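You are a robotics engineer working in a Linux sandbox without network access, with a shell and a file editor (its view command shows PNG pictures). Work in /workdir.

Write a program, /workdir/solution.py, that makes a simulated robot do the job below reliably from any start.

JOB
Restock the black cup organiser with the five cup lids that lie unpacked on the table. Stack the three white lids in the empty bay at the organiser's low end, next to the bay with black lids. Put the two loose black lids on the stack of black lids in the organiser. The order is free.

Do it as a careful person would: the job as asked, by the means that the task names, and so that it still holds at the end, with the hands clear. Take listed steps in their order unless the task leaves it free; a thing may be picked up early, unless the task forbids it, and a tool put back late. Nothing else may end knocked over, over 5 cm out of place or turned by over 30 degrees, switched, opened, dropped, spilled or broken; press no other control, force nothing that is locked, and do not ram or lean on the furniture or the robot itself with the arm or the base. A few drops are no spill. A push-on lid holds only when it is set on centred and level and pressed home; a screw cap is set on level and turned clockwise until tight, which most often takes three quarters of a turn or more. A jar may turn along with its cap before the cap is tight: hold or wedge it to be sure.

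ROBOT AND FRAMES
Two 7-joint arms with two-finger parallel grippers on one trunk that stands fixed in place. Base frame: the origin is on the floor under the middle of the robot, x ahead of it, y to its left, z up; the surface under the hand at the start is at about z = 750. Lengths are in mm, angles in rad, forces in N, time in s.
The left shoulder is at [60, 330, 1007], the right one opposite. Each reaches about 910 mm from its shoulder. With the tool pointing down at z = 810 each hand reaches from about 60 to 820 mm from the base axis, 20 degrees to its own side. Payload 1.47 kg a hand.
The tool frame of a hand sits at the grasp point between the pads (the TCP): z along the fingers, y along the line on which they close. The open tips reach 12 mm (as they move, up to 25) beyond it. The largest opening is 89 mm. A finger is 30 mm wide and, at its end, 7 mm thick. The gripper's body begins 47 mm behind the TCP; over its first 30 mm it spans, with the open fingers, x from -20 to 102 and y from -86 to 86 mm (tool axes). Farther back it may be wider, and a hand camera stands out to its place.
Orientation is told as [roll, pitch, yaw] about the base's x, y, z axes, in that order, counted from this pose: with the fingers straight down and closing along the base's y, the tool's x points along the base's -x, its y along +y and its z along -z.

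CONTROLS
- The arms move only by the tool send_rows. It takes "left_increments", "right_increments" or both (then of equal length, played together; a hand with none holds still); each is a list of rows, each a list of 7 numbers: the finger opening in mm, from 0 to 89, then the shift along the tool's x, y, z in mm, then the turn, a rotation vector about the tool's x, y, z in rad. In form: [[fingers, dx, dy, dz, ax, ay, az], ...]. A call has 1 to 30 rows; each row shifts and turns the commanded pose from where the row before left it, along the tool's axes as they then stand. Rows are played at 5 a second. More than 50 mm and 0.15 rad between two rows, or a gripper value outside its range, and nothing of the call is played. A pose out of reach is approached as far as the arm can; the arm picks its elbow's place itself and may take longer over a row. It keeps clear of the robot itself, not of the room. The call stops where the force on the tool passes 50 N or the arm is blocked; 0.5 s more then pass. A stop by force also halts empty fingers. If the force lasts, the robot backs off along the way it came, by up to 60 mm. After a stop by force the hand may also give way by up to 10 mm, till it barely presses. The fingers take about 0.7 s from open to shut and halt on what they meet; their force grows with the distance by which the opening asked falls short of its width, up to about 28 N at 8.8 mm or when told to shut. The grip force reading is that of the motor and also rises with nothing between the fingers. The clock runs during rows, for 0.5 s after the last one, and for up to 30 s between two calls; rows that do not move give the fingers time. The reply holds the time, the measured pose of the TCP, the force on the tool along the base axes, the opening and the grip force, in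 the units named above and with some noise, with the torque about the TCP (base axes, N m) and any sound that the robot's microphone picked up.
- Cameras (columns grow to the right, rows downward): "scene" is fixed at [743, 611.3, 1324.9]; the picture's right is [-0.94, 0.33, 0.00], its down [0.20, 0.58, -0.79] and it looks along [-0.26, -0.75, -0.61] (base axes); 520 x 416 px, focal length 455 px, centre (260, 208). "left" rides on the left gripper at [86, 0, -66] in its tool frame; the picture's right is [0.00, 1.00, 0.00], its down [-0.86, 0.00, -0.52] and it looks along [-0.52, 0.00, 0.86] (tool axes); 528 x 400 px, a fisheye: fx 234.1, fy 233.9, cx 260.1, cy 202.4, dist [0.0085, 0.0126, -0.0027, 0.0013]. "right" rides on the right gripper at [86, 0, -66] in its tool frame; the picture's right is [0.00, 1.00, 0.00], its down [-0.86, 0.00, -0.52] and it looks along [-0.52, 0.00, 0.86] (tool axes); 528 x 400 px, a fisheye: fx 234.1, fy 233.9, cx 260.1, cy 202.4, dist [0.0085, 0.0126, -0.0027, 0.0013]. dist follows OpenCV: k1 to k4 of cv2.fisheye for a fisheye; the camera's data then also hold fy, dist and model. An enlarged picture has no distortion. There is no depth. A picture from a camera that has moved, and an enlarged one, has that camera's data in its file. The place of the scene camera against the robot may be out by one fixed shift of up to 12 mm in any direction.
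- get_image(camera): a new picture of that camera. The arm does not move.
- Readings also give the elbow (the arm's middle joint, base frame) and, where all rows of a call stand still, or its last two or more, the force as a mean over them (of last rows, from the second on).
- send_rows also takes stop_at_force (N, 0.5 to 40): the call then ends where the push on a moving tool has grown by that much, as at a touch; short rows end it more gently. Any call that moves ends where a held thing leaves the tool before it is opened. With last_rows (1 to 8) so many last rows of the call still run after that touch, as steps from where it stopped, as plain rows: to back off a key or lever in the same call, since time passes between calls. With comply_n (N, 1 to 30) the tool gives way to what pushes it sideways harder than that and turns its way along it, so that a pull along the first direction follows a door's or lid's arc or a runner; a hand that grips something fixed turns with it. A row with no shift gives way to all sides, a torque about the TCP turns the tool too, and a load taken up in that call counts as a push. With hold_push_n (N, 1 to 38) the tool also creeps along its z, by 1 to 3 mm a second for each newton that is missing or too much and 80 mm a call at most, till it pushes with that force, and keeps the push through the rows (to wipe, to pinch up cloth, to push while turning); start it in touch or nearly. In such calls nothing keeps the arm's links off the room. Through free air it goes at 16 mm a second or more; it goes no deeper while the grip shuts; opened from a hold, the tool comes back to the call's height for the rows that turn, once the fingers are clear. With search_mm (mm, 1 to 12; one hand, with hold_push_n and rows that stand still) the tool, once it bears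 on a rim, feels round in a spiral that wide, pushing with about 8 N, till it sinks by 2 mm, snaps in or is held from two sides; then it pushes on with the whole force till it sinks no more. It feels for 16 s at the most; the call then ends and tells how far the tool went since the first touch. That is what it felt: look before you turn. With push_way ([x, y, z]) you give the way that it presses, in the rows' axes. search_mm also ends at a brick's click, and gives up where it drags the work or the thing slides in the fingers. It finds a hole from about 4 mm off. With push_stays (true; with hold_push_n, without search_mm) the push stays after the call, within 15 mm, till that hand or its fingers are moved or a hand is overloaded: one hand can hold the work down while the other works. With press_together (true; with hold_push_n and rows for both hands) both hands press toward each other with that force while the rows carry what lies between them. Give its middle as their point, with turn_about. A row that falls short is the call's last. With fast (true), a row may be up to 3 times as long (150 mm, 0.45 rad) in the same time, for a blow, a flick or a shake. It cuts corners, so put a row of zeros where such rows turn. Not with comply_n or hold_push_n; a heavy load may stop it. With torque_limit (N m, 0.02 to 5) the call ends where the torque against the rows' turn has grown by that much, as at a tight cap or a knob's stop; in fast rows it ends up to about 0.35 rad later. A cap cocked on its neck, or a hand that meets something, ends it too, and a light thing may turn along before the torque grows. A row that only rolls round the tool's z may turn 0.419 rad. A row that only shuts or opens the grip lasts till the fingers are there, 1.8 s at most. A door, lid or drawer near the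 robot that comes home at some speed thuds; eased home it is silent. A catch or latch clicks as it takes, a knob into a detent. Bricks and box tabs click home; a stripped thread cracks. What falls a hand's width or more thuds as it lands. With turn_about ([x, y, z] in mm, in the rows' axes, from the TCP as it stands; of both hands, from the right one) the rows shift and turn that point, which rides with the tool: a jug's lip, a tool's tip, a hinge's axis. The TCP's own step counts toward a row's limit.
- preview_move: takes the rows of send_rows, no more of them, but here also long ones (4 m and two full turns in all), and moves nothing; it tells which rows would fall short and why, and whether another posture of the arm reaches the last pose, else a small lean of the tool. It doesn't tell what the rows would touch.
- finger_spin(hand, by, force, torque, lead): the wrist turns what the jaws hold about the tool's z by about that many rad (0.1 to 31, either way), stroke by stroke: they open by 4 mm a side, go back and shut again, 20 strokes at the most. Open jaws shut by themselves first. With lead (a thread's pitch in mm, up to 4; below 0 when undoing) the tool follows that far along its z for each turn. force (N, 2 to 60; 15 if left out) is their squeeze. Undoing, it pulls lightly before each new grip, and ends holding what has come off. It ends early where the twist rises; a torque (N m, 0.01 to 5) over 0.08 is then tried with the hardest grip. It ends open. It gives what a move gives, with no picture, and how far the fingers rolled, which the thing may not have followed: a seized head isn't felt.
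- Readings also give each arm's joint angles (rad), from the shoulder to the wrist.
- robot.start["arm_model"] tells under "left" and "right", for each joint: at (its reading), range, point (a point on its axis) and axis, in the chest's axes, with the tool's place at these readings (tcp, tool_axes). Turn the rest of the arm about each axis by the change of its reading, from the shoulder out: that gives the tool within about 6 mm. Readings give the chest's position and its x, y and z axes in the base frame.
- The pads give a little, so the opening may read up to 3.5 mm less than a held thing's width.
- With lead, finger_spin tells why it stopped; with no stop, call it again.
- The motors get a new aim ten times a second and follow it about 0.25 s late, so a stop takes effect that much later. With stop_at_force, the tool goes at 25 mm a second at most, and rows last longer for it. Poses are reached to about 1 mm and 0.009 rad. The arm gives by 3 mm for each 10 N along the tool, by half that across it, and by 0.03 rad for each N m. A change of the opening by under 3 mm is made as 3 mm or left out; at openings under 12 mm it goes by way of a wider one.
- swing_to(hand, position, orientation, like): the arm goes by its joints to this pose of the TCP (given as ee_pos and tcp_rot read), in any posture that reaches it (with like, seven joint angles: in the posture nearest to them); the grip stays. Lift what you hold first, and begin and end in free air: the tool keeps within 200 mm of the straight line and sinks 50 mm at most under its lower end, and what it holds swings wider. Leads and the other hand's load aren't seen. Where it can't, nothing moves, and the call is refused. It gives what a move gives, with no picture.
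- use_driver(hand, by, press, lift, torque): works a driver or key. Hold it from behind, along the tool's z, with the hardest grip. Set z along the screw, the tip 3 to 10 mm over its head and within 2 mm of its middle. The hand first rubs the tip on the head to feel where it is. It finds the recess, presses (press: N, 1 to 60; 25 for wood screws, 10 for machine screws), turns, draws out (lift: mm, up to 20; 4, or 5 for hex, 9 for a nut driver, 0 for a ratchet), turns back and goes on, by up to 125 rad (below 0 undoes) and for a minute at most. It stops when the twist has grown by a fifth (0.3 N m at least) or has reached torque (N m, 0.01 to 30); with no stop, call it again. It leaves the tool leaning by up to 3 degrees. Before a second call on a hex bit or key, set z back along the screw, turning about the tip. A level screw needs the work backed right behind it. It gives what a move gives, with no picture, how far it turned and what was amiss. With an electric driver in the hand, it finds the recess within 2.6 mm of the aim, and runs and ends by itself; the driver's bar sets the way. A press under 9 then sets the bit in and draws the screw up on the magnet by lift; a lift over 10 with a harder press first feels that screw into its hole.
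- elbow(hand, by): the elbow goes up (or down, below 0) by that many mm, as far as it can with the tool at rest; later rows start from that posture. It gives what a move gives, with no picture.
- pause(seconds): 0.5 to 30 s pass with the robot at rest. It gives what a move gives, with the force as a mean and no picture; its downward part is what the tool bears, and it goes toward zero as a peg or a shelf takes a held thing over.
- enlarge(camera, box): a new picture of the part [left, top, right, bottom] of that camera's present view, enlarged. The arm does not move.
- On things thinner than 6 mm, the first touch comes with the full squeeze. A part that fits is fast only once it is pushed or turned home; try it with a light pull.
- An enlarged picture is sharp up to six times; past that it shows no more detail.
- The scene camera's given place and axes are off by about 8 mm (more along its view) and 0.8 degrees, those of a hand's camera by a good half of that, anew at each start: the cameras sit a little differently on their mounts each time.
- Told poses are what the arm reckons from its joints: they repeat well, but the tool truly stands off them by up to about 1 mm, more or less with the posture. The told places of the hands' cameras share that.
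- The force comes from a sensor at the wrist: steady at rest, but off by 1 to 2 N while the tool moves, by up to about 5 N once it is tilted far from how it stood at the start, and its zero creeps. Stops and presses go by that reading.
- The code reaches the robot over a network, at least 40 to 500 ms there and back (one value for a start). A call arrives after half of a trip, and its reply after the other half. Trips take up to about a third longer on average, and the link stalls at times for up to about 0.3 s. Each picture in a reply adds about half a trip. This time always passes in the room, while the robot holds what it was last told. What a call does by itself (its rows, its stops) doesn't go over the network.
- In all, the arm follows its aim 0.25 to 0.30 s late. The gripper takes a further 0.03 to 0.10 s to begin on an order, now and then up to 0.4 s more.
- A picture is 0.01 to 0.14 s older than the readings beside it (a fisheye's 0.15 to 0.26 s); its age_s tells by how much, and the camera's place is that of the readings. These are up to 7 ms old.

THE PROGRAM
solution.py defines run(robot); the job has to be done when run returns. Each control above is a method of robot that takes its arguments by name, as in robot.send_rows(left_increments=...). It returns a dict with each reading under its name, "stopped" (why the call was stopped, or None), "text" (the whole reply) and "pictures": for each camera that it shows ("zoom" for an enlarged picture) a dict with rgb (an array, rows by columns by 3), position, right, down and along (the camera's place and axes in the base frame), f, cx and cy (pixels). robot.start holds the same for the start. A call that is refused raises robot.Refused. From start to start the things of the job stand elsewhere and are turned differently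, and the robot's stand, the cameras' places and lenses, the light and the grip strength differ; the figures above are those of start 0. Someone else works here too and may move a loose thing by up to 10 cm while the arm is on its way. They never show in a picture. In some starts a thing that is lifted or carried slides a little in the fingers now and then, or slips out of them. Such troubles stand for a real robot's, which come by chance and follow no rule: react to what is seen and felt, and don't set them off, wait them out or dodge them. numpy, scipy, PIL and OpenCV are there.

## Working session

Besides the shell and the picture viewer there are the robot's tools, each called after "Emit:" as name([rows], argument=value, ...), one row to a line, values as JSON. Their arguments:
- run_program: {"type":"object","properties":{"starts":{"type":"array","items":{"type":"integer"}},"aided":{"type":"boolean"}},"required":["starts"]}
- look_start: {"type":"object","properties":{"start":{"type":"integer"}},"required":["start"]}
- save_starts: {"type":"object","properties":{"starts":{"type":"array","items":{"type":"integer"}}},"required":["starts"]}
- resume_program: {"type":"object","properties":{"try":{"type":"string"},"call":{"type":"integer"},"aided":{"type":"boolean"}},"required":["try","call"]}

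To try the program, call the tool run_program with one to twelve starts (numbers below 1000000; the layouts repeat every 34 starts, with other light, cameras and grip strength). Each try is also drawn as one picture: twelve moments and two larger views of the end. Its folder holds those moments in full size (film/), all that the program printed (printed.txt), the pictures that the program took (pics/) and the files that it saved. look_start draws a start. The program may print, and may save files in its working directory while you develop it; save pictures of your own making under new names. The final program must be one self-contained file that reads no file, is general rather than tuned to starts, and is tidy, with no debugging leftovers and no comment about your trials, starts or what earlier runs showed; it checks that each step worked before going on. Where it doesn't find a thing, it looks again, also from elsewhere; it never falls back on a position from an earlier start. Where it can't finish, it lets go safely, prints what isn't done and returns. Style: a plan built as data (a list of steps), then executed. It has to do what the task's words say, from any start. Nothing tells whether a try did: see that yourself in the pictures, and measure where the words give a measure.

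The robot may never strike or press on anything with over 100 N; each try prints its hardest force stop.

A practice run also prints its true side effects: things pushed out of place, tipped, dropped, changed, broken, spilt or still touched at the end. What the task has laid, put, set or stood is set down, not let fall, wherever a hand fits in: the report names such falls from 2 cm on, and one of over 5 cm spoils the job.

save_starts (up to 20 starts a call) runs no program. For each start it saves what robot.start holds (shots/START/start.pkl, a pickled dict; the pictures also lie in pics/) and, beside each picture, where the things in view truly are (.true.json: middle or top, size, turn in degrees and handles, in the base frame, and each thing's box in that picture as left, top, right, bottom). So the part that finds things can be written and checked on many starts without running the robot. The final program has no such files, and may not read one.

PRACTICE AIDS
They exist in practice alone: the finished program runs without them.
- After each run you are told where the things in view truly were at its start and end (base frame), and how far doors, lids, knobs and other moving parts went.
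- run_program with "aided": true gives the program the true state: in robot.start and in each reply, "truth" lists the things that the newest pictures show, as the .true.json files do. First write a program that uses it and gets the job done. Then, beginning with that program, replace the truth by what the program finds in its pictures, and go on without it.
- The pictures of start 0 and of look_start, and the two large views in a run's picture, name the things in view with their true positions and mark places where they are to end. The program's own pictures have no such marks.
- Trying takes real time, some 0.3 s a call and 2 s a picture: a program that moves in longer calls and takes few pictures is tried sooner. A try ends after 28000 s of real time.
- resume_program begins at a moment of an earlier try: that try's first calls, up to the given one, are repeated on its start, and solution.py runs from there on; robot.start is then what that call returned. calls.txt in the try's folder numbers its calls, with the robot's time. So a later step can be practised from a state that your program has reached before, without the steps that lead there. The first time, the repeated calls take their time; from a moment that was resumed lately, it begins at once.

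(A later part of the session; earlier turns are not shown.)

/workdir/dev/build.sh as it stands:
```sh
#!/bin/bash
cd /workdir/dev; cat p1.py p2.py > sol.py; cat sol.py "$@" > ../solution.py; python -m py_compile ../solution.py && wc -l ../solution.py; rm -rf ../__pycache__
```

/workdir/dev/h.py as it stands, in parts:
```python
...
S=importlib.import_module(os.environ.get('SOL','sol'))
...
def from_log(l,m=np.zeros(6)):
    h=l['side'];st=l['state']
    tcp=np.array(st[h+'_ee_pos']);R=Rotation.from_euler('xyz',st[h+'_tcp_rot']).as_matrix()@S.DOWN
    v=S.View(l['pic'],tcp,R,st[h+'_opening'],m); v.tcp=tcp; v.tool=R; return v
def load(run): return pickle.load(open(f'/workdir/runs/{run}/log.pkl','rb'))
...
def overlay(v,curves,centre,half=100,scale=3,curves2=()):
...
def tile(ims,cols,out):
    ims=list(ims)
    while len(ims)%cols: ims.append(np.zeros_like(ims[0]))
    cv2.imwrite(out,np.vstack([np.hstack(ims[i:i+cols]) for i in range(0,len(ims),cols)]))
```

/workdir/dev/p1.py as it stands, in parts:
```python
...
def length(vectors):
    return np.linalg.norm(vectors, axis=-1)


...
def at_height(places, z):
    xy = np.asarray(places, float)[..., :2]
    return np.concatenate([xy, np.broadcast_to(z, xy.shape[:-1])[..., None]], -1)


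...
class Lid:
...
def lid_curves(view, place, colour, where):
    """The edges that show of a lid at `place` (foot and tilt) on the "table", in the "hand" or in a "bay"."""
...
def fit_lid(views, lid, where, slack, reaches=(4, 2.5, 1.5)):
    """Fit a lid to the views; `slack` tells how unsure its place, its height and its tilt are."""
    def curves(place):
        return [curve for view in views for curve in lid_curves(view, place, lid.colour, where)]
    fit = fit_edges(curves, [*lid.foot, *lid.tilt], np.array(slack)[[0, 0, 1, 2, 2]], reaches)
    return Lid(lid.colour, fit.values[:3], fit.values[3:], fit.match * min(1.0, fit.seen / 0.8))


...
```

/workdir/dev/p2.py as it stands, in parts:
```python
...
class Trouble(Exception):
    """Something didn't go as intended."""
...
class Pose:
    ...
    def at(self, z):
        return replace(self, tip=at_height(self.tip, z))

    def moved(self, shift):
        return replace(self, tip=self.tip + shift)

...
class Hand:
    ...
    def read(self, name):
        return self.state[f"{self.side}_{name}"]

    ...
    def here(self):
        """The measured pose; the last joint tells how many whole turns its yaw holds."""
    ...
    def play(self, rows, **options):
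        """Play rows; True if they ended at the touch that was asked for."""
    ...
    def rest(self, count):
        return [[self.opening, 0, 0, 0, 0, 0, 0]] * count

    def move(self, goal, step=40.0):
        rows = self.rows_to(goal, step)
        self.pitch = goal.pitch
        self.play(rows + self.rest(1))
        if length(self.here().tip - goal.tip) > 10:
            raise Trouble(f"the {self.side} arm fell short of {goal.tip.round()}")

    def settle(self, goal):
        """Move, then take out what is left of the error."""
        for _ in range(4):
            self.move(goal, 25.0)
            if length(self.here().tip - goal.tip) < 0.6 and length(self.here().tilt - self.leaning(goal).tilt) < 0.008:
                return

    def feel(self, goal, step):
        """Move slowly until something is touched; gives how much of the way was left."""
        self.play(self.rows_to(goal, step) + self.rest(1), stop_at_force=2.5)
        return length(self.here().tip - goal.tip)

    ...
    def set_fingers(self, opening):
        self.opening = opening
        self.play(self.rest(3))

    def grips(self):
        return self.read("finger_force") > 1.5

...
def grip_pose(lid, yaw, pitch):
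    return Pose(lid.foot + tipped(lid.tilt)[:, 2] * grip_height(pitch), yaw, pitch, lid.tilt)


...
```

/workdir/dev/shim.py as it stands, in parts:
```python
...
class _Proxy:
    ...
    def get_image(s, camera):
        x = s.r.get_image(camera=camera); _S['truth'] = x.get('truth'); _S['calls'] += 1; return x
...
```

Emit:
run_program(starts=[1,0], aided=true)

```text
start 1: the program ran to its end; ended at 508 s after 370 calls; force stops 0; side effects: none; picture: runs/013_start1/film.png
truly, at the start (base frame, mm): cup lid middle [535.0, 224.0, 758.0], turned -104.0 degrees; front left organiser bay top [696.0, 113.0, 753.0], turned -90.0 degrees; cup lid middle [478.0, 78.0, 758.0], turned -119.0 degrees; cup lid middle [390.0, -128.0, 758.0], turned 168.0 degrees; cup lid middle [517.0, -261.0, 758.0], turned 152.0 degrees; cup lid middle [680.0, 280.0, 758.0], turned -90.0 degrees; cup lid middle [696.0, -13.0, 785.0], turned 30.0 degrees; cup lid middle [696.0, -13.0, 791.0], turned 120.0 degrees; plastic bag middle [480.0, 448.0, 765.0]; wooden tray middle [478.0, 436.0, 758.0], turned -90.0 degrees
truly, at the end (base frame, mm): cup lid middle [696.0, 121.0, 767.0], turned -100.0 degrees; front left organiser bay top [696.0, 113.0, 753.0], turned -90.0 degrees; cup lid middle [696.0, 121.0, 773.0], turned 170.0 degrees; cup lid middle [697.0, -13.0, 798.0], turned 152.0 degrees; front right organiser bay top [695.0, -13.0, 753.0], turned -90.0 degrees; cup lid middle [697.0, -13.0, 804.0], turned -95.0 degrees; cup lid middle [697.0, -13.0, 761.0], turned 30.0 degrees; cup lid middle [697.0, -13.0, 767.0], turned 120.0 degrees; cup lid middle [697.0, -13.0, 773.0], turned -150.0 degrees; cup lid middle [697.0, -13.0, 779.0], turned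 -60.0 degrees; cup lid middle [697.0, -13.0, 785.0], turned 30.0 degrees; cup lid middle [697.0, -13.0, 791.0], turned 120.0 degrees; plastic bag middle [480.0, 448.0, 765.0]; wooden tray middle [478.0, 436.0, 758.0], turned -90.0 degrees; sponge middle [385.0, -870.0, 766.0]
stack the white lids: the left arm was stopped: stopped in row 18 (left hand): the held thing left the tool; the commanded pose is now the measured one
stack the white lids: the left arm was stopped: stopped in row 9 (left hand): the held thing left the tool; the commanded pose is now the measured one
stack the black lids: the left arm was stopped: stopped in row 4 (left hand): the held thing left the tool; the commanded pose is now the measured one
stack the black lids: the black lid has moved
stack the black lids: the black lid is not where it was
stack the black lids: the left arm was stopped: stopped in row 4 (left hand): the held thing left the tool; the commanded pose is now the measured one
stack the black lids: the right arm was stopped: stopped in row 3 (right hand): the held thing left the tool; the commanded pose is now the measured one
All five lids are stacked.

start 0: the program ran to its end; ended at 434 s after 300 calls; force stops 0; side effects: none; picture: runs/013_start0/film.png
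truly, at the start (base frame, mm): cup lid middle [596.0, 163.0, 758.0], turned 48.0 degrees; front left organiser bay top [746.0, 13.0, 753.0], turned -90.0 degrees; cup lid middle [475.0, -3.0, 758.0], turned -137.0 degrees; cup lid middle [509.0, -183.0, 758.0], turned 70.0 degrees; cup lid middle [542.0, -333.0, 758.0], turned 96.0 degrees; cup lid middle [787.0, 195.0, 758.0], turned -80.0 degrees; cup lid middle [746.0, -113.0, 785.0], turned 30.0 degrees; cup lid middle [746.0, -113.0, 791.0], turned 120.0 degrees; plastic bag middle [530.0, 348.0, 765.0]; wooden tray middle [528.0, 336.0, 758.0], turned -90.0 degrees; paper cup middle [926.0, -113.0, 923.0], turned 112.0 degrees; paper cup middle [926.0, -113.0, 907.0], turned 157.0 degrees; paper cup middle [926.0, -113.0, 892.0], turned -158.0 degrees; cup organiser middle [835.0, -42.0, 818.0], turned -90.0 degrees; paper cup middle [926.0, -8.0, 907.0], turned 67.0 degrees; paper cup middle [926.0, -8.0, 892.0], turned 112.0 degrees
truly, at the end (base frame, mm): cup lid middle [750.0, 23.0, 767.0], turned 46.0 degrees; front left organiser bay top [746.0, 13.0, 753.0], turned -90.0 degrees; cup lid middle [750.0, 23.0, 773.0], turned 69.0 degrees; cup lid middle [750.0, -113.0, 797.0], turned 98.0 degrees; front right organiser bay top [745.0, -113.0, 753.0], turned -90.0 degrees; cup lid middle [750.0, -113.0, 803.0], turned -81.0 degrees; cup lid middle [750.0, -113.0, 761.0], turned 31.0 degrees; cup lid middle [750.0, -113.0, 767.0], turned 121.0 degrees; cup lid middle [750.0, -113.0, 773.0], turned -149.0 degrees; cup lid middle [750.0, -113.0, 779.0], turned -59.0 degrees; cup lid middle [750.0, -113.0, 785.0], turned 31.0 degrees; cup lid middle [750.0, -113.0, 791.0], turned 121.0 degrees; plastic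 bag middle [530.0, 348.0, 765.0]; wooden tray middle [528.0, 336.0, 758.0], turned -90.0 degrees
stack the white lids: the white lid has moved
stack the white lids: the white lid is not where it was
stack the black lids: the lid has shifted in the fingers
All five lids are stacked.
```

```bash
cd /workdir; cut -c1-190 runs/013_start1/log.txt
```

```text
   5 #2    swing left [-0.4 -0.1 -0.   2.  -0.   1.2 -2.5]
  10 #4    swing right [-0.4 -0.1 -0.   2.   0.   1.2 -2.5]
  31 #22 cal right [-0.8  0.2  0.1  3.2 -4.2  2.9] org [640.6  57.6   0.1] [('w', [478, 79, 750], 0.88), ('w', [535, 224, 750], 0.95), ('w', [393, -131, 737], 0.63), ('b', [517, -261, 749], 
  39 #24    swing right [-0.1 -0.1 -0.3  2.  -0.   1.2 -2.5]
  59 #42 cal left [ 0.7  0.3 -0.2  3.9 -3.2  1.6] org [640.9  57.8   0.5] [('w', [394, -127, 754], 0.89), ('w', [478, 77, 747], 0.91), ('w', [534, 222, 752], 0.93), ('b', [680, 281, 748], 0.
  72 #48 inspect i19 white org [640.5  58.8   0.2] n 0 empty 0.11
  72 #48 pick left white [478.4  77.5 747.3] yaw 0.61 pitch 0.14 room 119.76
  76 #52   centre i20 step [-0.   0.3] err [ 0.4 -0.2] 0.76
  82 #56    fingers 80.00 83.00 9.00 tip [478.7  77.5 760.9] closeup 0.37 [  0.7   0.6 -10.9]
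  84 #59   load i22 [  1.    0.2 -10.4] true [ -0.2   0.3 -10.5] tilt 0 fit [-1.  -0.6] 0.77 lean [-0.1  0.3] 83.00 9.70
  87 #62   load i23 [ 0.8  0.2 -9.7] true [  0.6   0.4 -11. ] tilt 0 fit [-0.8 -0.6] 0.75 lean [-0.2 -0.2] 83.00 9.90
  90 #65   lower left [695.5 121.8 762.7] yaw 0.58 pitch 0.14 room 4.60
  98 #68    stop left [694.1, 119.7, 777.9] [-0.1, 0.1, 0.2] touch 
 108 #77 inspect i25 white org [640.3  58.9   0.1] n 1 [696.4 121.5 751.6] [-0.6 -0.4] 0.82 err [ 0.4  1.5 -0.9] tilt 0
 108 #77 pick left white [534.4 222.1 751.6] yaw 0.58 pitch 0.14 room 65.90
 113 #81   centre i26 step [0.5 1.2] err [-0.1 -0.6] 0.83
 118 #85    fingers 80.00 83.00 8.50 tip [535.1 223.5 760.9] closeup 0.79 [ -0.   -0.  -10.9]
 121 #88   load i28 [  1.    0.7 -10.4] true [  0.1  -0.  -10.5] tilt 1 fit [-0.7 -0.9] 0.77 lean [ 0.2 -0.1] 83.00 8.10
 124 #91   load i29 [  1.1   0.5 -10.1] true [  0.3  -0.1 -11.1] tilt 0 fit [-0.6 -0.7] 0.77 lean [0. 0.] 83.00 7.90
 126 #93   lower left [695.3 121.  769.1] yaw 0.58 pitch 0.14 room 6.75
 130 #94    stop left [694.3, 120.9, 791.6] [0.2, 0.1, -0.3] 18 (left hand): the held thing left the tool; the commanded  
 130 #94 TROUBLE in lower the left arm was stopped: stopped in row 18 (left hand): the held thing left the tool; the commanded pose is now the measured one
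 138 #102 inspect i31 white org [640.2  59.3   0.2] n 2 [696.5 121.6 756.9] [-1.7 -0.5] 0.73 err [ 1.5  0.6 -1.6] tilt 0
 138 #102 pick left white [ 393.6 -127.3  753.7] yaw 0.56 pitch 0.07 room 195.60
 145 #106   centre i32 step [-2.7 -0.4] err [0.9 0.3] 0.79
 153 #113    fingers 80.00 83.30 9.30 tip [ 391.  -128.6  760.5] closeup 0.52 [ -0.2   0.9 -10.5]
 157 #115    stop left [557.8, 121.0, 813.5] [0.2, 0.2, -0.4] 9 (left hand): the held thing left the tool; the commanded p 
 157 #115 TROUBLE in stack the left arm was stopped: stopped in row 9 (left hand): the held thing left the tool; the commanded pose is now the measured one
 164 #122 inspect i35 white org [641.   58.1   0.2] n 2 [696.  120.8 759.2] [-0.7  0.3] 0.94 err [ 1.  -0.2  0.7] tilt 0
 172 #128 survey [('w', [558, 125, 754], 1.0), ('b', [681, 280, 750], 0.87), ('b', [517, -261, 749], 1.0)]
 172 #128 pick left white [558.4 124.6 753.9] yaw 0.56 pitch 0.07 room 43.32
 175 #131   centre i38 step [ 2.1 -0.1] err [-0.5  0.5] 0.87
 180 #135    fingers 80.00 83.00 8.10 tip [561.4 124.7 761. ] closeup 0.43 [ -0.4  -0.2 -11. ]
 183 #138   load i40 [  0.1  -0.2 -10.5] true [ -0.5  -0.4 -11.3] tilt 0 fit [-0.8 -0.7] 0.74 lean [-0.2 -0.3] 83.00 7.80
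 186 #141   load i41 [  0.3  -0.3 -10.6] true [ -0.4  -0.2 -11. ] tilt 0 fit [-0.9 -0.9] 0.79 lean [-0.1 -0.2] 83.00 7.60
 190 #145   lower left [695.8 121.2 775.6] yaw 0.58 pitch 0.07 room 8.32
 200 #151    stop left [695.0, 120.3, 790.5] [0.2, 0.1, -0.4] touch 
 210 #161 inspect i43 white org [640.9  58.5   0.3] n 3 [695.9 121.  765.2] [-0.8 -0.3] 0.95 err [-0.1 -0.   0.7] tilt 0
 222 #168 inspect i45 black org [640.8  57.5  -0. ] n 6 [699.  -14.7 780.4] [-1.9  0.8] 0.62 err [ 3.  -1.7 -2.1] tilt 0
 222 #168 pick right black [ 517.3 -261.5  749.1] yaw -0.80 pitch 0.18 room 120.75
 228 #172   centre i46 step [-0.   0.5] err [0.2 0. ] 0.89
 236 #179    fingers 80.00 83.30 10.00 tip [ 517.3 -261.1  760.1] closeup 0.75 [ -0.4   1.  -10.1]
 239 #182   load i48 [  0.5   0.  -11.1] true [  0.5   0.1 -10.4] tilt 0 fit [0.  0.9] 0.68 lean [ 0. -0.] 83.30 9.90
 242 #185   load i49 [  0.2   0.4 -10.4] true [ -0.3   0.6 -10.2] tilt 0 fit [0.  1.2] 0.67 lean [-0.  0.] 83.30 9.70
 246 #189   lower right [698.7 -15.1 799.4] yaw -0.79 pitch 0.18 room 2.95
 252 #192    stop right [697.1, -13.3, 815.2] [-0.3, 0.2, 0.6] touch 
 262 #201 inspect i51 black org [640.6  57.6  -0.1] n 7 [698.9 -13.  786.3] [ 1.7 -3.4] 0.59 err [ 1.9  1.  -3.2] tilt 1
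 262 #201 pick left black [680.9 280.2 749.7] yaw 0.92 pitch 0.00 room 22.39
 273 #207   centre i52 step [-1.4  0.5] err [-0.5  0.7] 0.56
 279 #212    fingers 80.00 83.00 9.70 tip [679.3 280.9 760.1] closeup 0.55 [  2.7  -0.1 -10.1]
 282 #214    stop left [560.5, 280.5, 814.7] [0.1, 0.2, -0.8] 4 (left hand): the held thing left the tool; the commanded p 
 282 #214 TROUBLE in stack the left arm was stopped: stopped in row 4 (left hand): the held thing left the tool; the commanded pose is now the measured one
 294 #222 inspect i55 black org [640.5  57.6  -0.1] n 7 [700.5 -14.8 786.2] [-1.7  0.5] 0.70 err [ 3.5 -0.8 -3.3] tilt 1
 306 #228 survey [('b', [562, 280, 749], 0.91)]
 306 #228 pick left black [561.6 279.8 749.4] yaw 0.90 pitch 0.00 room 44.57
 310 #231   centre i58 step [-0.  -0.7] err [-0.4  0.1] 0.56
 314 #236 TROUBLE in pick the black lid has moved
 325 #243 inspect i61 black org [640.5  57.8  -0.1] n 7 [699.7 -14.4 787.3] [-0.7  0. ] 0.72 err [ 2.7 -0.4 -2.2] tilt 1
 325 #243 pick left black [561.4 279.  750.7] yaw 0.90 pitch 0.00 room 44.12
 334 #248 TROUBLE in centre_over the black lid is not where it was
 345 #255 inspect i64 black org [640.9  57.6  -0. ] n 7 [699.3 -13.8 789.5] [ 0.6 -0.3] 0.65 err [ 2.3  0.2 -0. ] tilt 1
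 345 #255 pick left black [482.5 242.1 751. ] yaw 0.79 pitch 0.00 room 98.24
 355 #260   centre i65 step [0.6 0.2] err [1.1 0.3] 0.62
 363 #267    fingers 80.00 83.60 9.40 tip [483.1 242.6 760. ] closeup 0.45 [  1.9  -0.4 -10. ]
 364 #268    stop left [482.4, 242.5, 813.5] [0.0, 0.4, -0.6] 4 (left hand): the held thing left the tool; the commanded p 
 364 #268 TROUBLE in pick the left arm was stopped: stopped in row 4 (left hand): the held thing left the tool; the commanded pose is now the measured one
 376 #276 inspect i68 black org [640.7  58.3  -0. ] n 7 [699.1 -13.9 789.3] [ 0.5 -0.1] 0.65 err [ 2.1  0.1 -0.2] tilt 1
 387 #282 survey [('b', [479, 249, 748], 0.86)]
 387 #282 pick left black [479.1 249.1 748.5] yaw 0.81 pitch 0.00 room 99.80
 391 #285   centre i71 step [-0.4  0.4] err [-0.3  0.5] 0.59
 399 #292    fingers 80.00 83.00 7.60 tip [478.6 249.5 761.1] closeup 0.33 [  1.8  -0.3 -11.1]
 403 #294   lower left [500.7  -1.6 760.3] yaw 0.81 pitch 0.00 room 79.82
 410 #299    stop left [500.8, -1.3, 774.9] [0.7, 0.8, 0.0] touch 
 413 #301 pick right black [500.7  -1.6 750. ] yaw -0.81 pitch 0.25 room 91.52
 423 #306   centre i73 step [-0.1  0.6] err [-0.4 -0. ] 0.77
 429 #311    fingers 79.16 81.90 9.60 tip [500.5  -1.3 761.8] closeup 0.70 [ -0.2   1.2 -11.8]
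 432 #314   load i75 [  0.6  -0.6 -13. ] true [  0.1  -0.8 -12.4] tilt 0 fit [-0.2  1.1] 0.72 lean [-0.2  0.2] 81.90 9.60
 433 #315    stop right [558.5, -11.5, 858.4] [0.0, 0.1, 0.5] 3 (right hand): the held thing left the tool; the commanded  
 433 #315 TROUBLE in stack the right arm was stopped: stopped in row 3 (right hand): the held thing left the tool; the commanded pose is now the measured one
 439 #322 inspect i77 black org [640.4  57.7  -0.1] n 7 [699.6 -14.2 787.3] [-0.7 -1.1] 0.74 err [ 2.6 -0.2 -2.2] tilt 1
 450 #328 survey [('b', [550, -13, 750], 0.93)]
 450 #328 pick right black [550.3 -12.9 749.8] yaw -0.73 pitch 0.00 room 38.62
 458 #332   centre i80 step [ 0.1 -0.9] err [0.4 0.2] 0.66
 466 #339    fingers 80.00 83.00 7.90 tip [549.9 -13.9 761.2] closeup 0.56 [  0.5   0.8 -11.2]
 469 #342   load i82 [  0.9  -0.1 -12.4] true [  0.1  -0.4 -11. ] tilt 0 fit [0.2 1.3] 0.69 lean [0. 0.] 83.00 7.50
 472 #345   load i83 [ -0.3   0.2 -11.1] true [ -0.1   0.3 -11.2] tilt 0 fit [0.6 0.8] 0.66 lean [-0.4 -0.2] 83.00 7.50
 473 #346   lower right [699.9 -14.3 806.1] yaw -0.74 pitch 0.00 room 3.25
 481 #352    stop right [700.1, -14.1, 825.8] [0.1, -0.2, 1.4] touch 
 490 #361 inspect i85 black org [640.8  58.2  -0. ] n 8 [698.8 -13.2 795.7] [-0.1 -0.2] 0.65 err [ 1.8 -0.2  0.2] tilt 1
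 502 #368 inspect i87 white org [640.6  58.9   0.2] n 3 [696.4 121.2 764.5] [-2.2 -0.5] 0.88 err [ 0.4  0.2 -0. ] tilt 0
 508 #370 end; real 726.97 jmax [1.1 1.2 1.3 2.4 0.6 1.5 2.8]
```

```bash
cd /workdir; cut -c1-190 runs/013_start0/log.txt
```

```text
   6 #3    swing left [-0.3 -0.1 -0.1  2.  -0.   1.2 -2.5]
  12 #6    swing right [-0.4 -0.1 -0.   2.  -0.   1.2 -2.5]
  34 #24 cal right [-0.1  0.4  0.3 -2.3  0.7 -4.1] org [691.7 -42.    0.2] [('w', [475, -2, 748], 0.87), ('w', [509, -180, 752], 0.9), ('b', [542, -333, 747], 0.93)]
  64 #44 cal left [ 0.1  0.2  0.1 -2.6  1.6 -0. ] org [690.6 -41.6   0. ] [('w', [474, -2, 743], 0.86), ('w', [509, -181, 749], 0.94), ('w', [595, 164, 750], 0.99), ('b', [787, 196, 751], 0.
  76 #50 inspect i19 white org [689.5 -41.4   0. ] n 0 empty 0.13
  76 #50 pick left white [474.3  -1.7 743.4] yaw 0.47 pitch 0.25 room 179.33
  81 #54   centre i20 step [ 0.2 -0.3] err [-0.4  1.1] 0.86
  83 #56 TROUBLE in pick the white lid has moved
  91 #63 inspect i23 white org [688.9 -42.1  -0. ] n 0 empty 0.15
  91 #63 pick left white [475.6  -1.7 749.4] yaw 0.48 pitch 0.25 room 177.47
  96 #67 TROUBLE in centre_over the white lid is not where it was
 104 #74 inspect i26 white org [689.7 -41.5   0.1] n 0 empty 0.14
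 104 #74 pick left white [477.6  50.1 747.7] yaw 0.46 pitch 0.25 room 176.87
 109 #78   centre i27 step [-0.8 -1.8] err [-0.2  0.2] 0.87
 116 #83    fingers 79.16 81.90 7.60 tip [476.2  47.4 761.8] closeup 0.76 [  1.7   0.9 -11.8]
 119 #86   load i29 [ -0.4   0.7 -10.6] true [  1.9   0.9 -11.4] tilt 1 fit [ 0.8 -0.1] 0.58 lean [-0.1 -0.2] 81.90 7.30
 122 #89   load i30 [ -0.5   0.4 -11.1] true [  1.6   0.1 -12.2] tilt 0 fit [0.8 0. ] 0.58 lean [ 0.  -0.1] 81.90 7.10
 126 #92   lower left [746.2  21.2 764.1] yaw 0.48 pitch 0.25 room 4.20
 134 #95    stop left [743.0, 18.9, 778.7] [1.0, -0.4, 1.0] touch 
 144 #104 inspect i32 white org [688.9 -41.3  -0.1] n 1 [746.9  21.8 752.5] [1.  0.4] 0.98 err [-0.1  0.8  0. ] tilt 0
 144 #104 pick left white [595.2 164.1 749.9] yaw 0.55 pitch 0.25 room 55.34
 150 #108   centre i33 step [ 0.1 -0.5] err [-0.7  0.6] 0.82
 155 #112    fingers 79.16 81.90 8.40 tip [595.1 163.3 761.8] closeup 0.78 [  1.    0.5 -11.8]
 159 #115   load i35 [ -1.1   0.2 -10.8] true [  1.2   0.4 -12. ] tilt 0 fit [1.  0.4] 0.56 lean [-0.2  0. ] 81.90 8.80
 162 #118   load i36 [ -1.1   0.1 -10.3] true [  0.7  -0.3 -11.3] tilt 1 fit [0.9 0.5] 0.59 lean [-0.8  0.3] 81.90 8.30
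 166 #122   lower left [748.   21.7 769.3] yaw 0.53 pitch 0.25 room 6.22
 175 #126    stop left [745.3, 19.8, 785.2] [0.8, -0.3, 0.3] touch 
 186 #135 inspect i38 white org [688.8 -41.6  -0.1] n 2 [748.4  22.5 757.5] [-0.2  1.2] 0.95 err [-0.6  0.5 -1. ] tilt 0
 186 #135 pick left white [ 509.4 -181.4  748.9] yaw 0.60 pitch 0.32 room 139.10
 192 #139   centre i39 step [ 0.1 -0.4] err [0.5 1.1] 0.89
 198 #144    fingers 78.25 81.70 9.50 tip [ 509.6 -182.4  763.3] closeup 0.74 [ -0.1  -0.1 -13.3]
 202 #147   load i41 [ -1.4   0.2 -13.1] true [  0.4   0.8 -14.1] tilt 0 fit [0.4 0.6] 0.55 lean [0. 0.] 81.70 9.10
 205 #150   load i42 [ -1.2  -0.4 -11.7] true [  0.6  -0.3 -12.3] tilt 0 fit [0.4 0.2] 0.60 lean [0.1 0.1] 81.70 9.00
 206 #151   lower left [749.6  22.9 776.7] yaw 0.58 pitch 0.32 room 8.00
 217 #157    stop left [746.4, 20.3, 792.8] [0.9, -0.3, 0.0] touch 
 227 #166 inspect i44 white org [690.  -41.6   0.1] n 3 [749.5  23.6 767. ] [1.5 1.4] 0.90 err [-0.5  0.6  2.5] tilt 0
 240 #173 inspect i46 black org [690.7 -41.7  -0.1] n 6 [ 747.5 -112.8  781.7] [-0.3  3.9] 0.85 err [ 1.5  0.2 -0.8] tilt 0
 240 #173 pick right black [ 542.3 -332.4  748.7] yaw -0.80 pitch 0.07 room 100.91
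 246 #177   centre i47 step [-0.  -0.2] err [0.3 0.5] 0.68
 251 #181    fingers 80.00 82.30 6.30 tip [ 542.8 -332.7  761.2] closeup 0.67 [ -0.9   0.1 -11.2]
 254 #184   load i49 [  0.6  -0.4 -12.9] true [ -0.   -0.1 -11.8] tilt 0 fit [1.1 1.2] 0.58 lean [-0.1  0.1] 82.30 6.10
 258 #187 TROUBLE in check_load the lid has shifted in the fingers
 262 #190   lower right [490.8  -1.3 760.3] yaw -0.79 pitch 0.07 room 141.87
 271 #196    stop right [490.3, -0.6, 775.4] [0.3, -0.5, 0.0] touch 
 281 #204 inspect i52 black org [690.9 -41.8  -0.1] n 6 [ 748.  -113.   781.5] [-1.2  3.8] 0.85 err [ 2.  0. -1.] tilt 0
 281 #204 pick right black [490.8  -1.3 750. ] yaw -0.80 pitch 0.07 room 141.56
 286 #208   centre i53 step [-0.1  0.3] err [-0.3  0. ] 0.72
 293 #213    fingers 80.00 81.90 5.20 tip [490.9  -0.4 761.6] closeup 0.67 [ -0.1  -0.6 -11.6]
 296 #216   load i55 [  1.2  -0.  -12.8] true [  0.2  -0.3 -11.7] tilt 0 fit [1.  1.1] 0.57 lean [0.1 0.1] 81.90 5.20
 300 #219   load i56 [ -0.6   0.2 -11.3] true [ -0.1  -0.5 -12.5] tilt 1 fit [1.  1.1] 0.60 lean [-0.4 -0.3] 81.90 5.40
 301 #220   lower right [ 748.6 -113.1  800.3] yaw -0.79 pitch 0.07 room 3.04
 310 #226    stop right [748.4, -112.1, 814.2] [0.3, -0.1, 0.6] touch 
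 321 #235 inspect i58 black org [690.6 -41.2  -0.1] n 7 [ 750.4 -113.2  786.7] [0.1 3.5] 0.81 err [ 1.4 -0.2 -1.8] tilt 0
 321 #235 pick left black [786.8 195.6 750.5] yaw 0.42 pitch 0.10 room 24.30
 333 #241   centre i59 step [-1.1  0. ] err [-1.3  0.6] 1.00
 342 #248    fingers 80.00 82.30 6.80 tip [785.7 195.3 760.6] closeup 0.82 [  0.3   0.  -10.6]
 347 #251   lower left [490.7  -1.  760.3] yaw 0.42 pitch 0.10 room 154.39
 353 #254    stop left [488.6, -2.1, 774.7] [0.5, 0.1, -0.1] touch 
 356 #256 pick right black [490.7  -1.  750. ] yaw -0.75 pitch 0.07 room 144.23
 366 #261   centre i61 step [0.5 0.1] err [0.1 1.2] 0.73
 373 #266    fingers 80.00 82.70 6.60 tip [491.3  -2.2 760.9] closeup 0.70 [  0.    1.2 -10.9]
 376 #269   load i63 [  0.9   0.2 -12.3] true [ -0.2  -0.2 -10.4] tilt 0 fit [0.8 1.6] 0.60 lean [ 0.  -0.2] 82.70 6.50
 379 #272   load i64 [ 0.1  0.7 -9.8] true [ -0.3   0.2 -10.1] tilt 1 fit [1.  1.4] 0.53 lean [-0.6 -0.1] 82.30 6.70
 380 #273   lower right [ 750.3 -114.   804.8] yaw -0.75 pitch 0.07 room 3.37
 390 #279    stop right [749.8, -112.8, 819.6] [-0.1, -0.5, 1.4] touch 
 408 #289 inspect i66 black org [690.5 -41.1  -0.1] n 8 [ 751.2 -111.7  792.4] [-1.2 -1.3] 0.93 err [ 1.2  1.3 -2.1] tilt 0
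 421 #293    swing right [-0.3 -0.1 -0.1  2.  -0.   1.2 -2.5]
 429 #298 inspect i68 white org [689.5 -40.8   0. ] n 3 [749.7  23.9 766.5] [1.5 1.1] 0.82 err [-0.3  0.9  2. ] tilt 0
 434 #300 end; real 659.71 jmax [1.9 1.3 1.8 2.3 0.7 1.5 2.7]
```

View /workdir/runs/013_start0/film.png

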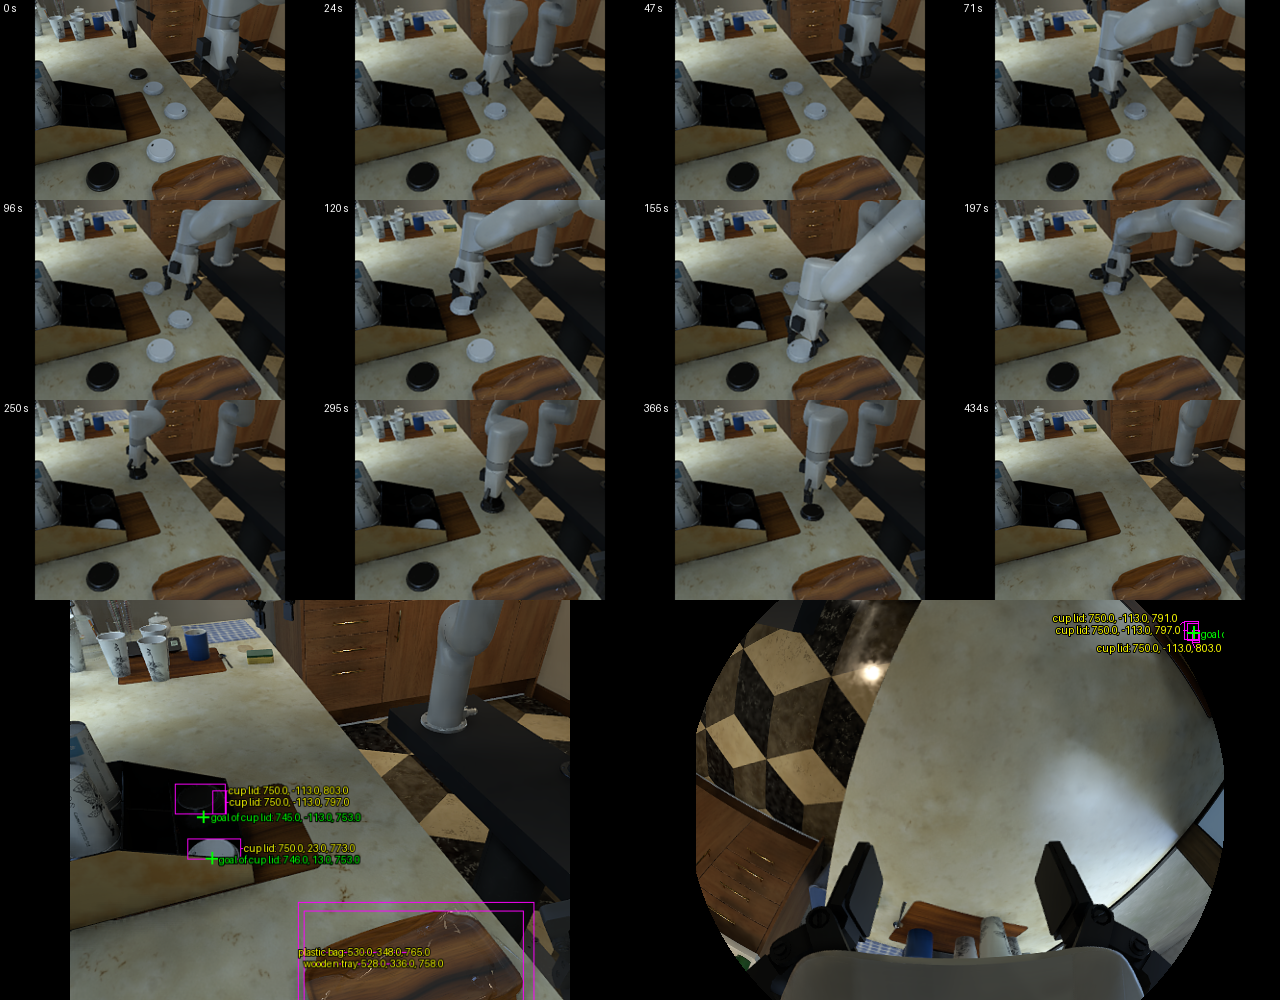

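```bash
cd /workdir/dev; cat > x1.py <<'E'

def run(robot):
    np.set_printoptions(precision=1, suppress=True, linewidth=200)
    h = Hand(robot, 'left'); h.pitch = 0.14; h.opening = 80
    p = replace(h.here(), tilt=(0., 0.))
    def true():
        T = [t for t in robot.get_image(camera='left')['truth'] if t['name'] == 'cup lid']
        t = min(T, key=lambda t: length(np.array(t['centre']) - h.here().tip)); return np.array(t['centre']) - [0, 0, 8.5], t['tilt']
    for opening in (74, 80):
        out = []
        for lift in range(6):
            h.set_fingers(opening); s = '[%.1f %.1f]' % (h.read('opening'), h.read('finger_force'))
            try:
                h.move(p.moved([0, 0, 35]), 15)
                for k in range(6):
                    h.move(p.moved([-60 * ((k + 1) % 2), 0, 35])); s += ' %.1f' % h.read('opening')
                t, tilt = true(); s += ' %s %d' % (t - h.here().tip, tilt)
                h.feel(p.moved([0, 0, -3]), 4)
            except Trouble as e:
                s += ' LOST %.1f' % h.read('opening')
            h.set_fingers(89); h.move(h.here().at(800)); t, tilt = true()
            p = grip_pose(Lid('white', at_height(t, 750)), p.yaw, p.pitch); h.settle(p.moved([0, 0, 15])); h.feel(p, 2.5)
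            print(opening, s)
    h.move(p.at(900))
E
./build.sh x1.py
```

```text
943 ../solution.py
```

Emit:
resume_program(try="013_start1", call=56, aided=true)

```text
start 1: the program ran to its end; ended at 269 s after 155 calls; force stops 0; side effects: none; picture: runs/014_start1/film.png
truly, at the start (base frame, mm): cup lid middle [535.0, 224.0, 758.0], turned -104.0 degrees; front left organiser bay top [696.0, 113.0, 753.0], turned -90.0 degrees; cup lid middle [478.0, 78.0, 758.0], turned -119.0 degrees; cup lid middle [390.0, -128.0, 758.0], turned 168.0 degrees; cup lid middle [517.0, -261.0, 758.0], turned 152.0 degrees; cup lid middle [680.0, 280.0, 758.0], turned -90.0 degrees; cup lid middle [696.0, -13.0, 785.0], turned 30.0 degrees; cup lid middle [696.0, -13.0, 791.0], turned 120.0 degrees; plastic bag middle [480.0, 448.0, 765.0]; wooden tray middle [478.0, 436.0, 758.0], turned -90.0 degrees
truly, at the end (base frame, mm): cup lid middle [535.0, 224.0, 758.0], turned -104.0 degrees; front left organiser bay top [696.0, 113.0, 753.0], turned -90.0 degrees; cup lid middle [395.0, 61.0, 758.0], turned -110.0 degrees; cup lid middle [390.0, -128.0, 758.0], turned 168.0 degrees; cup lid middle [517.0, -261.0, 758.0], turned 152.0 degrees; front right organiser bay top [695.0, -13.0, 753.0], turned -90.0 degrees; cup lid middle [680.0, 280.0, 758.0], turned -90.0 degrees; cup lid middle [696.0, -13.0, 791.0], turned 120.0 degrees; wooden tray middle [478.0, 436.0, 758.0], turned -90.0 degrees; plastic bag middle [480.0, 448.0, 765.0]; cup organiser middle [785.0, 58.0, 818.0], turned -90.0 degrees; sponge middle [385.0, -870.0, 766.0]
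74 [78.9 15.0] 78.5 78.5 78.5 78.5 78.5 78.5 [  1.1   0.6 -16. ] 0
74 [79.9 16.5] 79.9 79.9 79.9 79.9 79.9 LOST 73.4
74 [79.9 18.3] 79.6 79.6 79.6 79.6 LOST 74.1
74 [79.9 16.9] 79.2 79.2 79.2 79.2 79.2 79.2 [  0.4   0.4 -15.4] 1
74 [80.2 17.6] LOST 73.1
74 [79.6 15.4] LOST 73.1
80 [82.3 6.8] 82.3 82.3 82.3 82.3 82.3 82.3 [  0.4   0.3 -10.9] 0
80 [83.0 7.5] 83.0 83.0 83.0 83.0 83.0 83.0 [  0.4   0.1 -10.6] 0
80 [83.0 9.4] 82.3 82.3 82.3 82.3 82.3 82.3 [  1.    0.4 -10.1] 0
80 [83.0 7.0] LOST 79.6
80 [83.0 7.8] 83.0 79.6 LOST 79.6
80 [82.3 6.6] LOST 79.6
```

```bash
cd /workdir/dev; cat > t17.py <<'E'
from h import *
def tr(l,p):
    T=[t for t in l['truth'] if t['name']=='cup lid']
    t=min(T,key=lambda t:S.length(np.array(t['centre'])-[0,0,8.5]-p)); return np.array(t['centre'])-[0,0,8.5]
ims=[]
for run,i,col,where,p in (('013_start0',35,'white','hand',None),('013_start0',50,'black','hand',None),('013_start0',56,'black','hand',None),('013_start1',44,'black','bay',[696,-13,783]),('013_start1',45,'black','bay',[696,-13,783]),('013_start1',54,'black','bay',[696,-13,789]),('013_start1',55,'black','bay',[696,-13,789]),('013_start0',46,'black','bay',[746,-113,783])):
    L=load(run); l=L[i]; v=from_log(l,l['mount'])
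    if p is None: p=v.tcp+v.tool[:,2]*25
    f=tr(l,p); lid=S.fit_lid([v],S.Lid(col,f),where,(4,2,0.1) if where=='hand' else (4,1e-4,1e-4))
    print(run,i,lid.foot-f,np.array(lid.tilt)*57,round(lid.match,2))
    half=130 if where=='hand' else 100
    im=overlay(v,S.lid_curves(v,np.r_[lid.foot,lid.tilt],col,where),f+[0,0,10],half,3,S.lid_curves(v,np.r_[f,0,0],col,where))
    ims.append(cv2.resize(im,(480,480),interpolation=cv2.INTER_AREA))
tile(ims,4,'m1.png')
E
python t17.py
```

```text
013_start0 35 [-2.2 -0.2  1.1] [0.8 0.4] 0.56
013_start0 50 [-0.8  0.4  0.6] [0.8 1. ] 0.58
013_start0 56 [-0.4  0.6  1.1] [0.6 1. ] 0.59
013_start1 44 [ 1.8 -0.6 -0. ] [-0.  0.] 0.82
013_start1 45 [ 2.4 -1.9 -0. ] [ 0. -0.] 0.45
013_start1 54 [ 1.7  0.3 -0. ] [ 0. -0.] 0.89
013_start1 55 [ 3.4 -0.6 -0. ] [ 0. -0.] 0.41
013_start0 46 [ 1.4  1.1 -0. ] [0. 0.] 0.75
```

View /workdir/dev/m1.png

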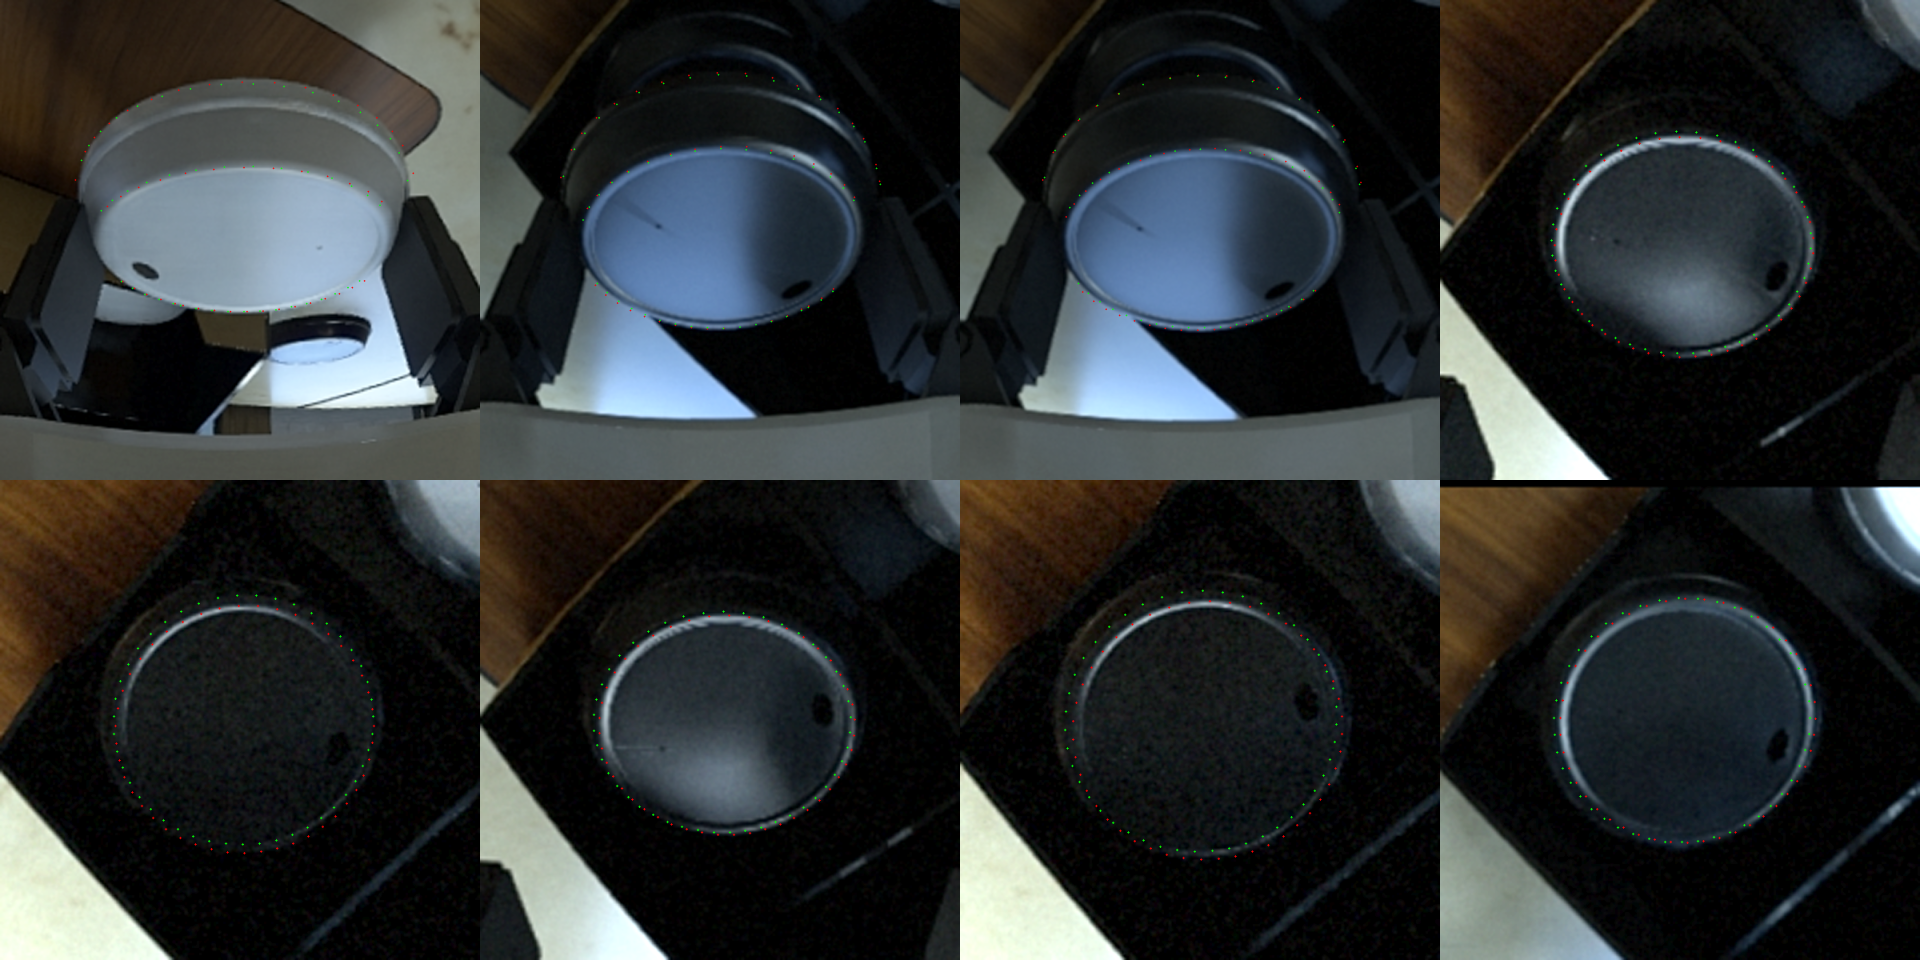

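```bash
cd /workdir/dev; cat > x1.py <<'E'

def run(robot):
    np.set_printoptions(precision=1, suppress=True, linewidth=200)
    h = Hand(robot, 'left'); h.pitch = 0.14; h.opening = 80
    p = replace(h.here(), tilt=(0., 0.))
    def true():
        T = [t for t in robot.get_image(camera='left')['truth'] if t['name'] == 'cup lid']
        t = min(T, key=lambda t: length(np.array(t['centre']) - h.here().tip)); return np.array(t['centre']) - [0, 0, 8.5], t['tilt']
    home = p
    for lift in range(12):
        h.set_fingers(80); t0 = h.state['clock']; where = 'lift'
        try:
            h.move(p.at(825), 40); where = 'cross'
            h.move(replace(p, tip=np.array([696, 121, 825.]))); where = 'bay'
            for k in range(10):
                h.play(h.rest(3))
                if not h.grips(): raise Trouble('x')
            where = 'back'; h.move(p.at(825)); h.feel(p.moved([0, 0, -3]), 5); where = 'kept'
        except Trouble as e: pass
        t1 = h.state['clock']
        h.set_fingers(89); h.move(h.here().at(850)); t, tilt = true()
        print(where, '%.1f' % (t1 - t0), t, tilt)
        if t[0] > 590: break
        p = grip_pose(Lid('white', at_height(t, 750)), p.yaw, p.pitch); h.move(p.at(850)); h.settle(p.moved([0, 0, 15])); h.feel(p, 2.5)
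    h.move(h.here().at(900))
E
./build.sh x1.py
```

```text
944 ../solution.py
```

Emit:
resume_program(try="013_start1", call=56, aided=true)

```text
start 1: the program ran to its end; ended at 208 s after 95 calls; force stops 0; side effects: none; picture: runs/015_start1/film.png
truly, at the start (base frame, mm): cup lid middle [535.0, 224.0, 758.0], turned -104.0 degrees; front left organiser bay top [696.0, 113.0, 753.0], turned -90.0 degrees; cup lid middle [478.0, 78.0, 758.0], turned -119.0 degrees; cup lid middle [390.0, -128.0, 758.0], turned 168.0 degrees; cup lid middle [517.0, -261.0, 758.0], turned 152.0 degrees; cup lid middle [680.0, 280.0, 758.0], turned -90.0 degrees; cup lid middle [696.0, -13.0, 785.0], turned 30.0 degrees; cup lid middle [696.0, -13.0, 791.0], turned 120.0 degrees; plastic bag middle [480.0, 448.0, 765.0]; wooden tray middle [478.0, 436.0, 758.0], turned -90.0 degrees
truly, at the end (base frame, mm): cup lid middle [535.0, 224.0, 758.0], turned -104.0 degrees; front left organiser bay top [696.0, 113.0, 753.0], turned -90.0 degrees; cup lid middle [700.0, 122.0, 761.0], turned -110.0 degrees; cup lid middle [390.0, -128.0, 758.0], turned 168.0 degrees; cup lid middle [517.0, -261.0, 758.0], turned 152.0 degrees; front right organiser bay top [695.0, -13.0, 753.0], turned -90.0 degrees; cup lid middle [680.0, 280.0, 758.0], turned -90.0 degrees; cup lid middle [696.0, -13.0, 761.0], turned 30.0 degrees; cup lid middle [696.0, -13.0, 767.0], turned 120.0 degrees; cup lid middle [696.0, -13.0, 773.0], turned -150.0 degrees; cup lid middle [696.0, -13.0, 779.0], turned -60.0 degrees; cup lid middle [696.0, -13.0, 785.0], turned 30.0 degrees; cup lid middle [696.0, -13.0, 791.0], turned 120.0 degrees; cup organiser middle [785.0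, 58.0, 818.0], turned -90.0 degrees; paper cup middle [876.0, 92.0, 892.0], turned 112.0 degrees; paper cup middle [876.0, 92.0, 876.0], turned 157.0 degrees
kept 20.6 [478.   77.  749.5] 0
kept 20.6 [478.   76.  749.5] 0
back 16.9 [497.   91.  749.5] 0
kept 20.6 [497.   90.  749.5] 0
cross 3.1 [700.  122.  752.5] 0
```

```bash
cd /workdir/dev; python - <<'E'
import pickle,json,glob,numpy as np
M=pickle.load(open('hole_mounts.pkl','rb')); print(list(M.keys())[:20])
D={}
for st,xw,xb in ((0,-20,-20),(2,-35,-35),(4,-5,-5),(5,10,10),(8,25,25),(23,38,38)):
    s=pickle.load(open(f'/workdir/shots/{st}/start.pkl','rb'))
    T=[]
    for f in glob.glob(f'/workdir/shots/{st}/**/*.true.json',recursive=True):
        j=json.load(open(f)); T+=j if isinstance(j,list) else j.get('things',[])
    bay=[t for t in T if 'front left' in t['name']]
    print(st,[ (t['name'],t.get('centre') or t.get('top')) for t in bay][:1], [t['centre'] for t in T if t['name']=='cup lid' and t['centre'][2]<760][:5])
E
```

```text
[('008_start1', 'left'), ('008_start1', 'right'), ('008_start2', 'left'), ('008_start2', 'right'), ('008_start4', 'left'), ('008_start4', 'right'), ('008_start5', 'left'), ('008_start5', 'right'), ('008_start8', 'left'), ('008_start8', 'right'), ('008_start23', 'left'), ('008_start23', 'right'), ('007_start14', 'left'), ('007_start14', 'right')]
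0 [('front left organiser bay', [746.0, 13.0, 753.0])] [[596.0, 163.0, 758.0], [475.0, -3.0, 758.0], [509.0, -183.0, 758.0], [542.0, -333.0, 758.0], [787.0, 195.0, 758.0]]
2 [('front left organiser bay', [646.0, 113.0, 753.0])] [[516.0, 266.0, 758.0], [420.0, 100.0, 758.0], [465.0, -62.0, 758.0], [536.0, -203.0, 758.0], [666.0, 365.0, 758.0]]
4 [('front left organiser bay', [646.0, 113.0, 753.0])] [[445.0, 261.0, 758.0], [340.0, 78.0, 758.0], [372.0, -77.0, 758.0], [584.0, -226.0, 758.0], [607.0, 274.0, 758.0]]
5 [('front left organiser bay', [646.0, 63.0, 753.0])] [[528.0, 217.0, 758.0], [321.0, 114.0, 758.0], [318.0, -75.0, 758.0], [463.0, -205.0, 758.0], [658.0, 294.0, 758.0]]
8 [('front left organiser bay', [696.0, 63.0, 753.0])] [[503.0, 206.0, 758.0], [431.0, 51.0, 758.0], [380.0, -79.0, 758.0], [513.0, -134.0, 758.0], [779.0, 204.0, 758.0]]
23 [('front left organiser bay', [646.0, 63.0, 753.0])] [[421.0, 228.0, 758.0], [337.0, 69.0, 758.0], [340.0, -74.0, 758.0], [452.0, -230.0, 758.0], [696.0, 230.0, 758.0]]
```

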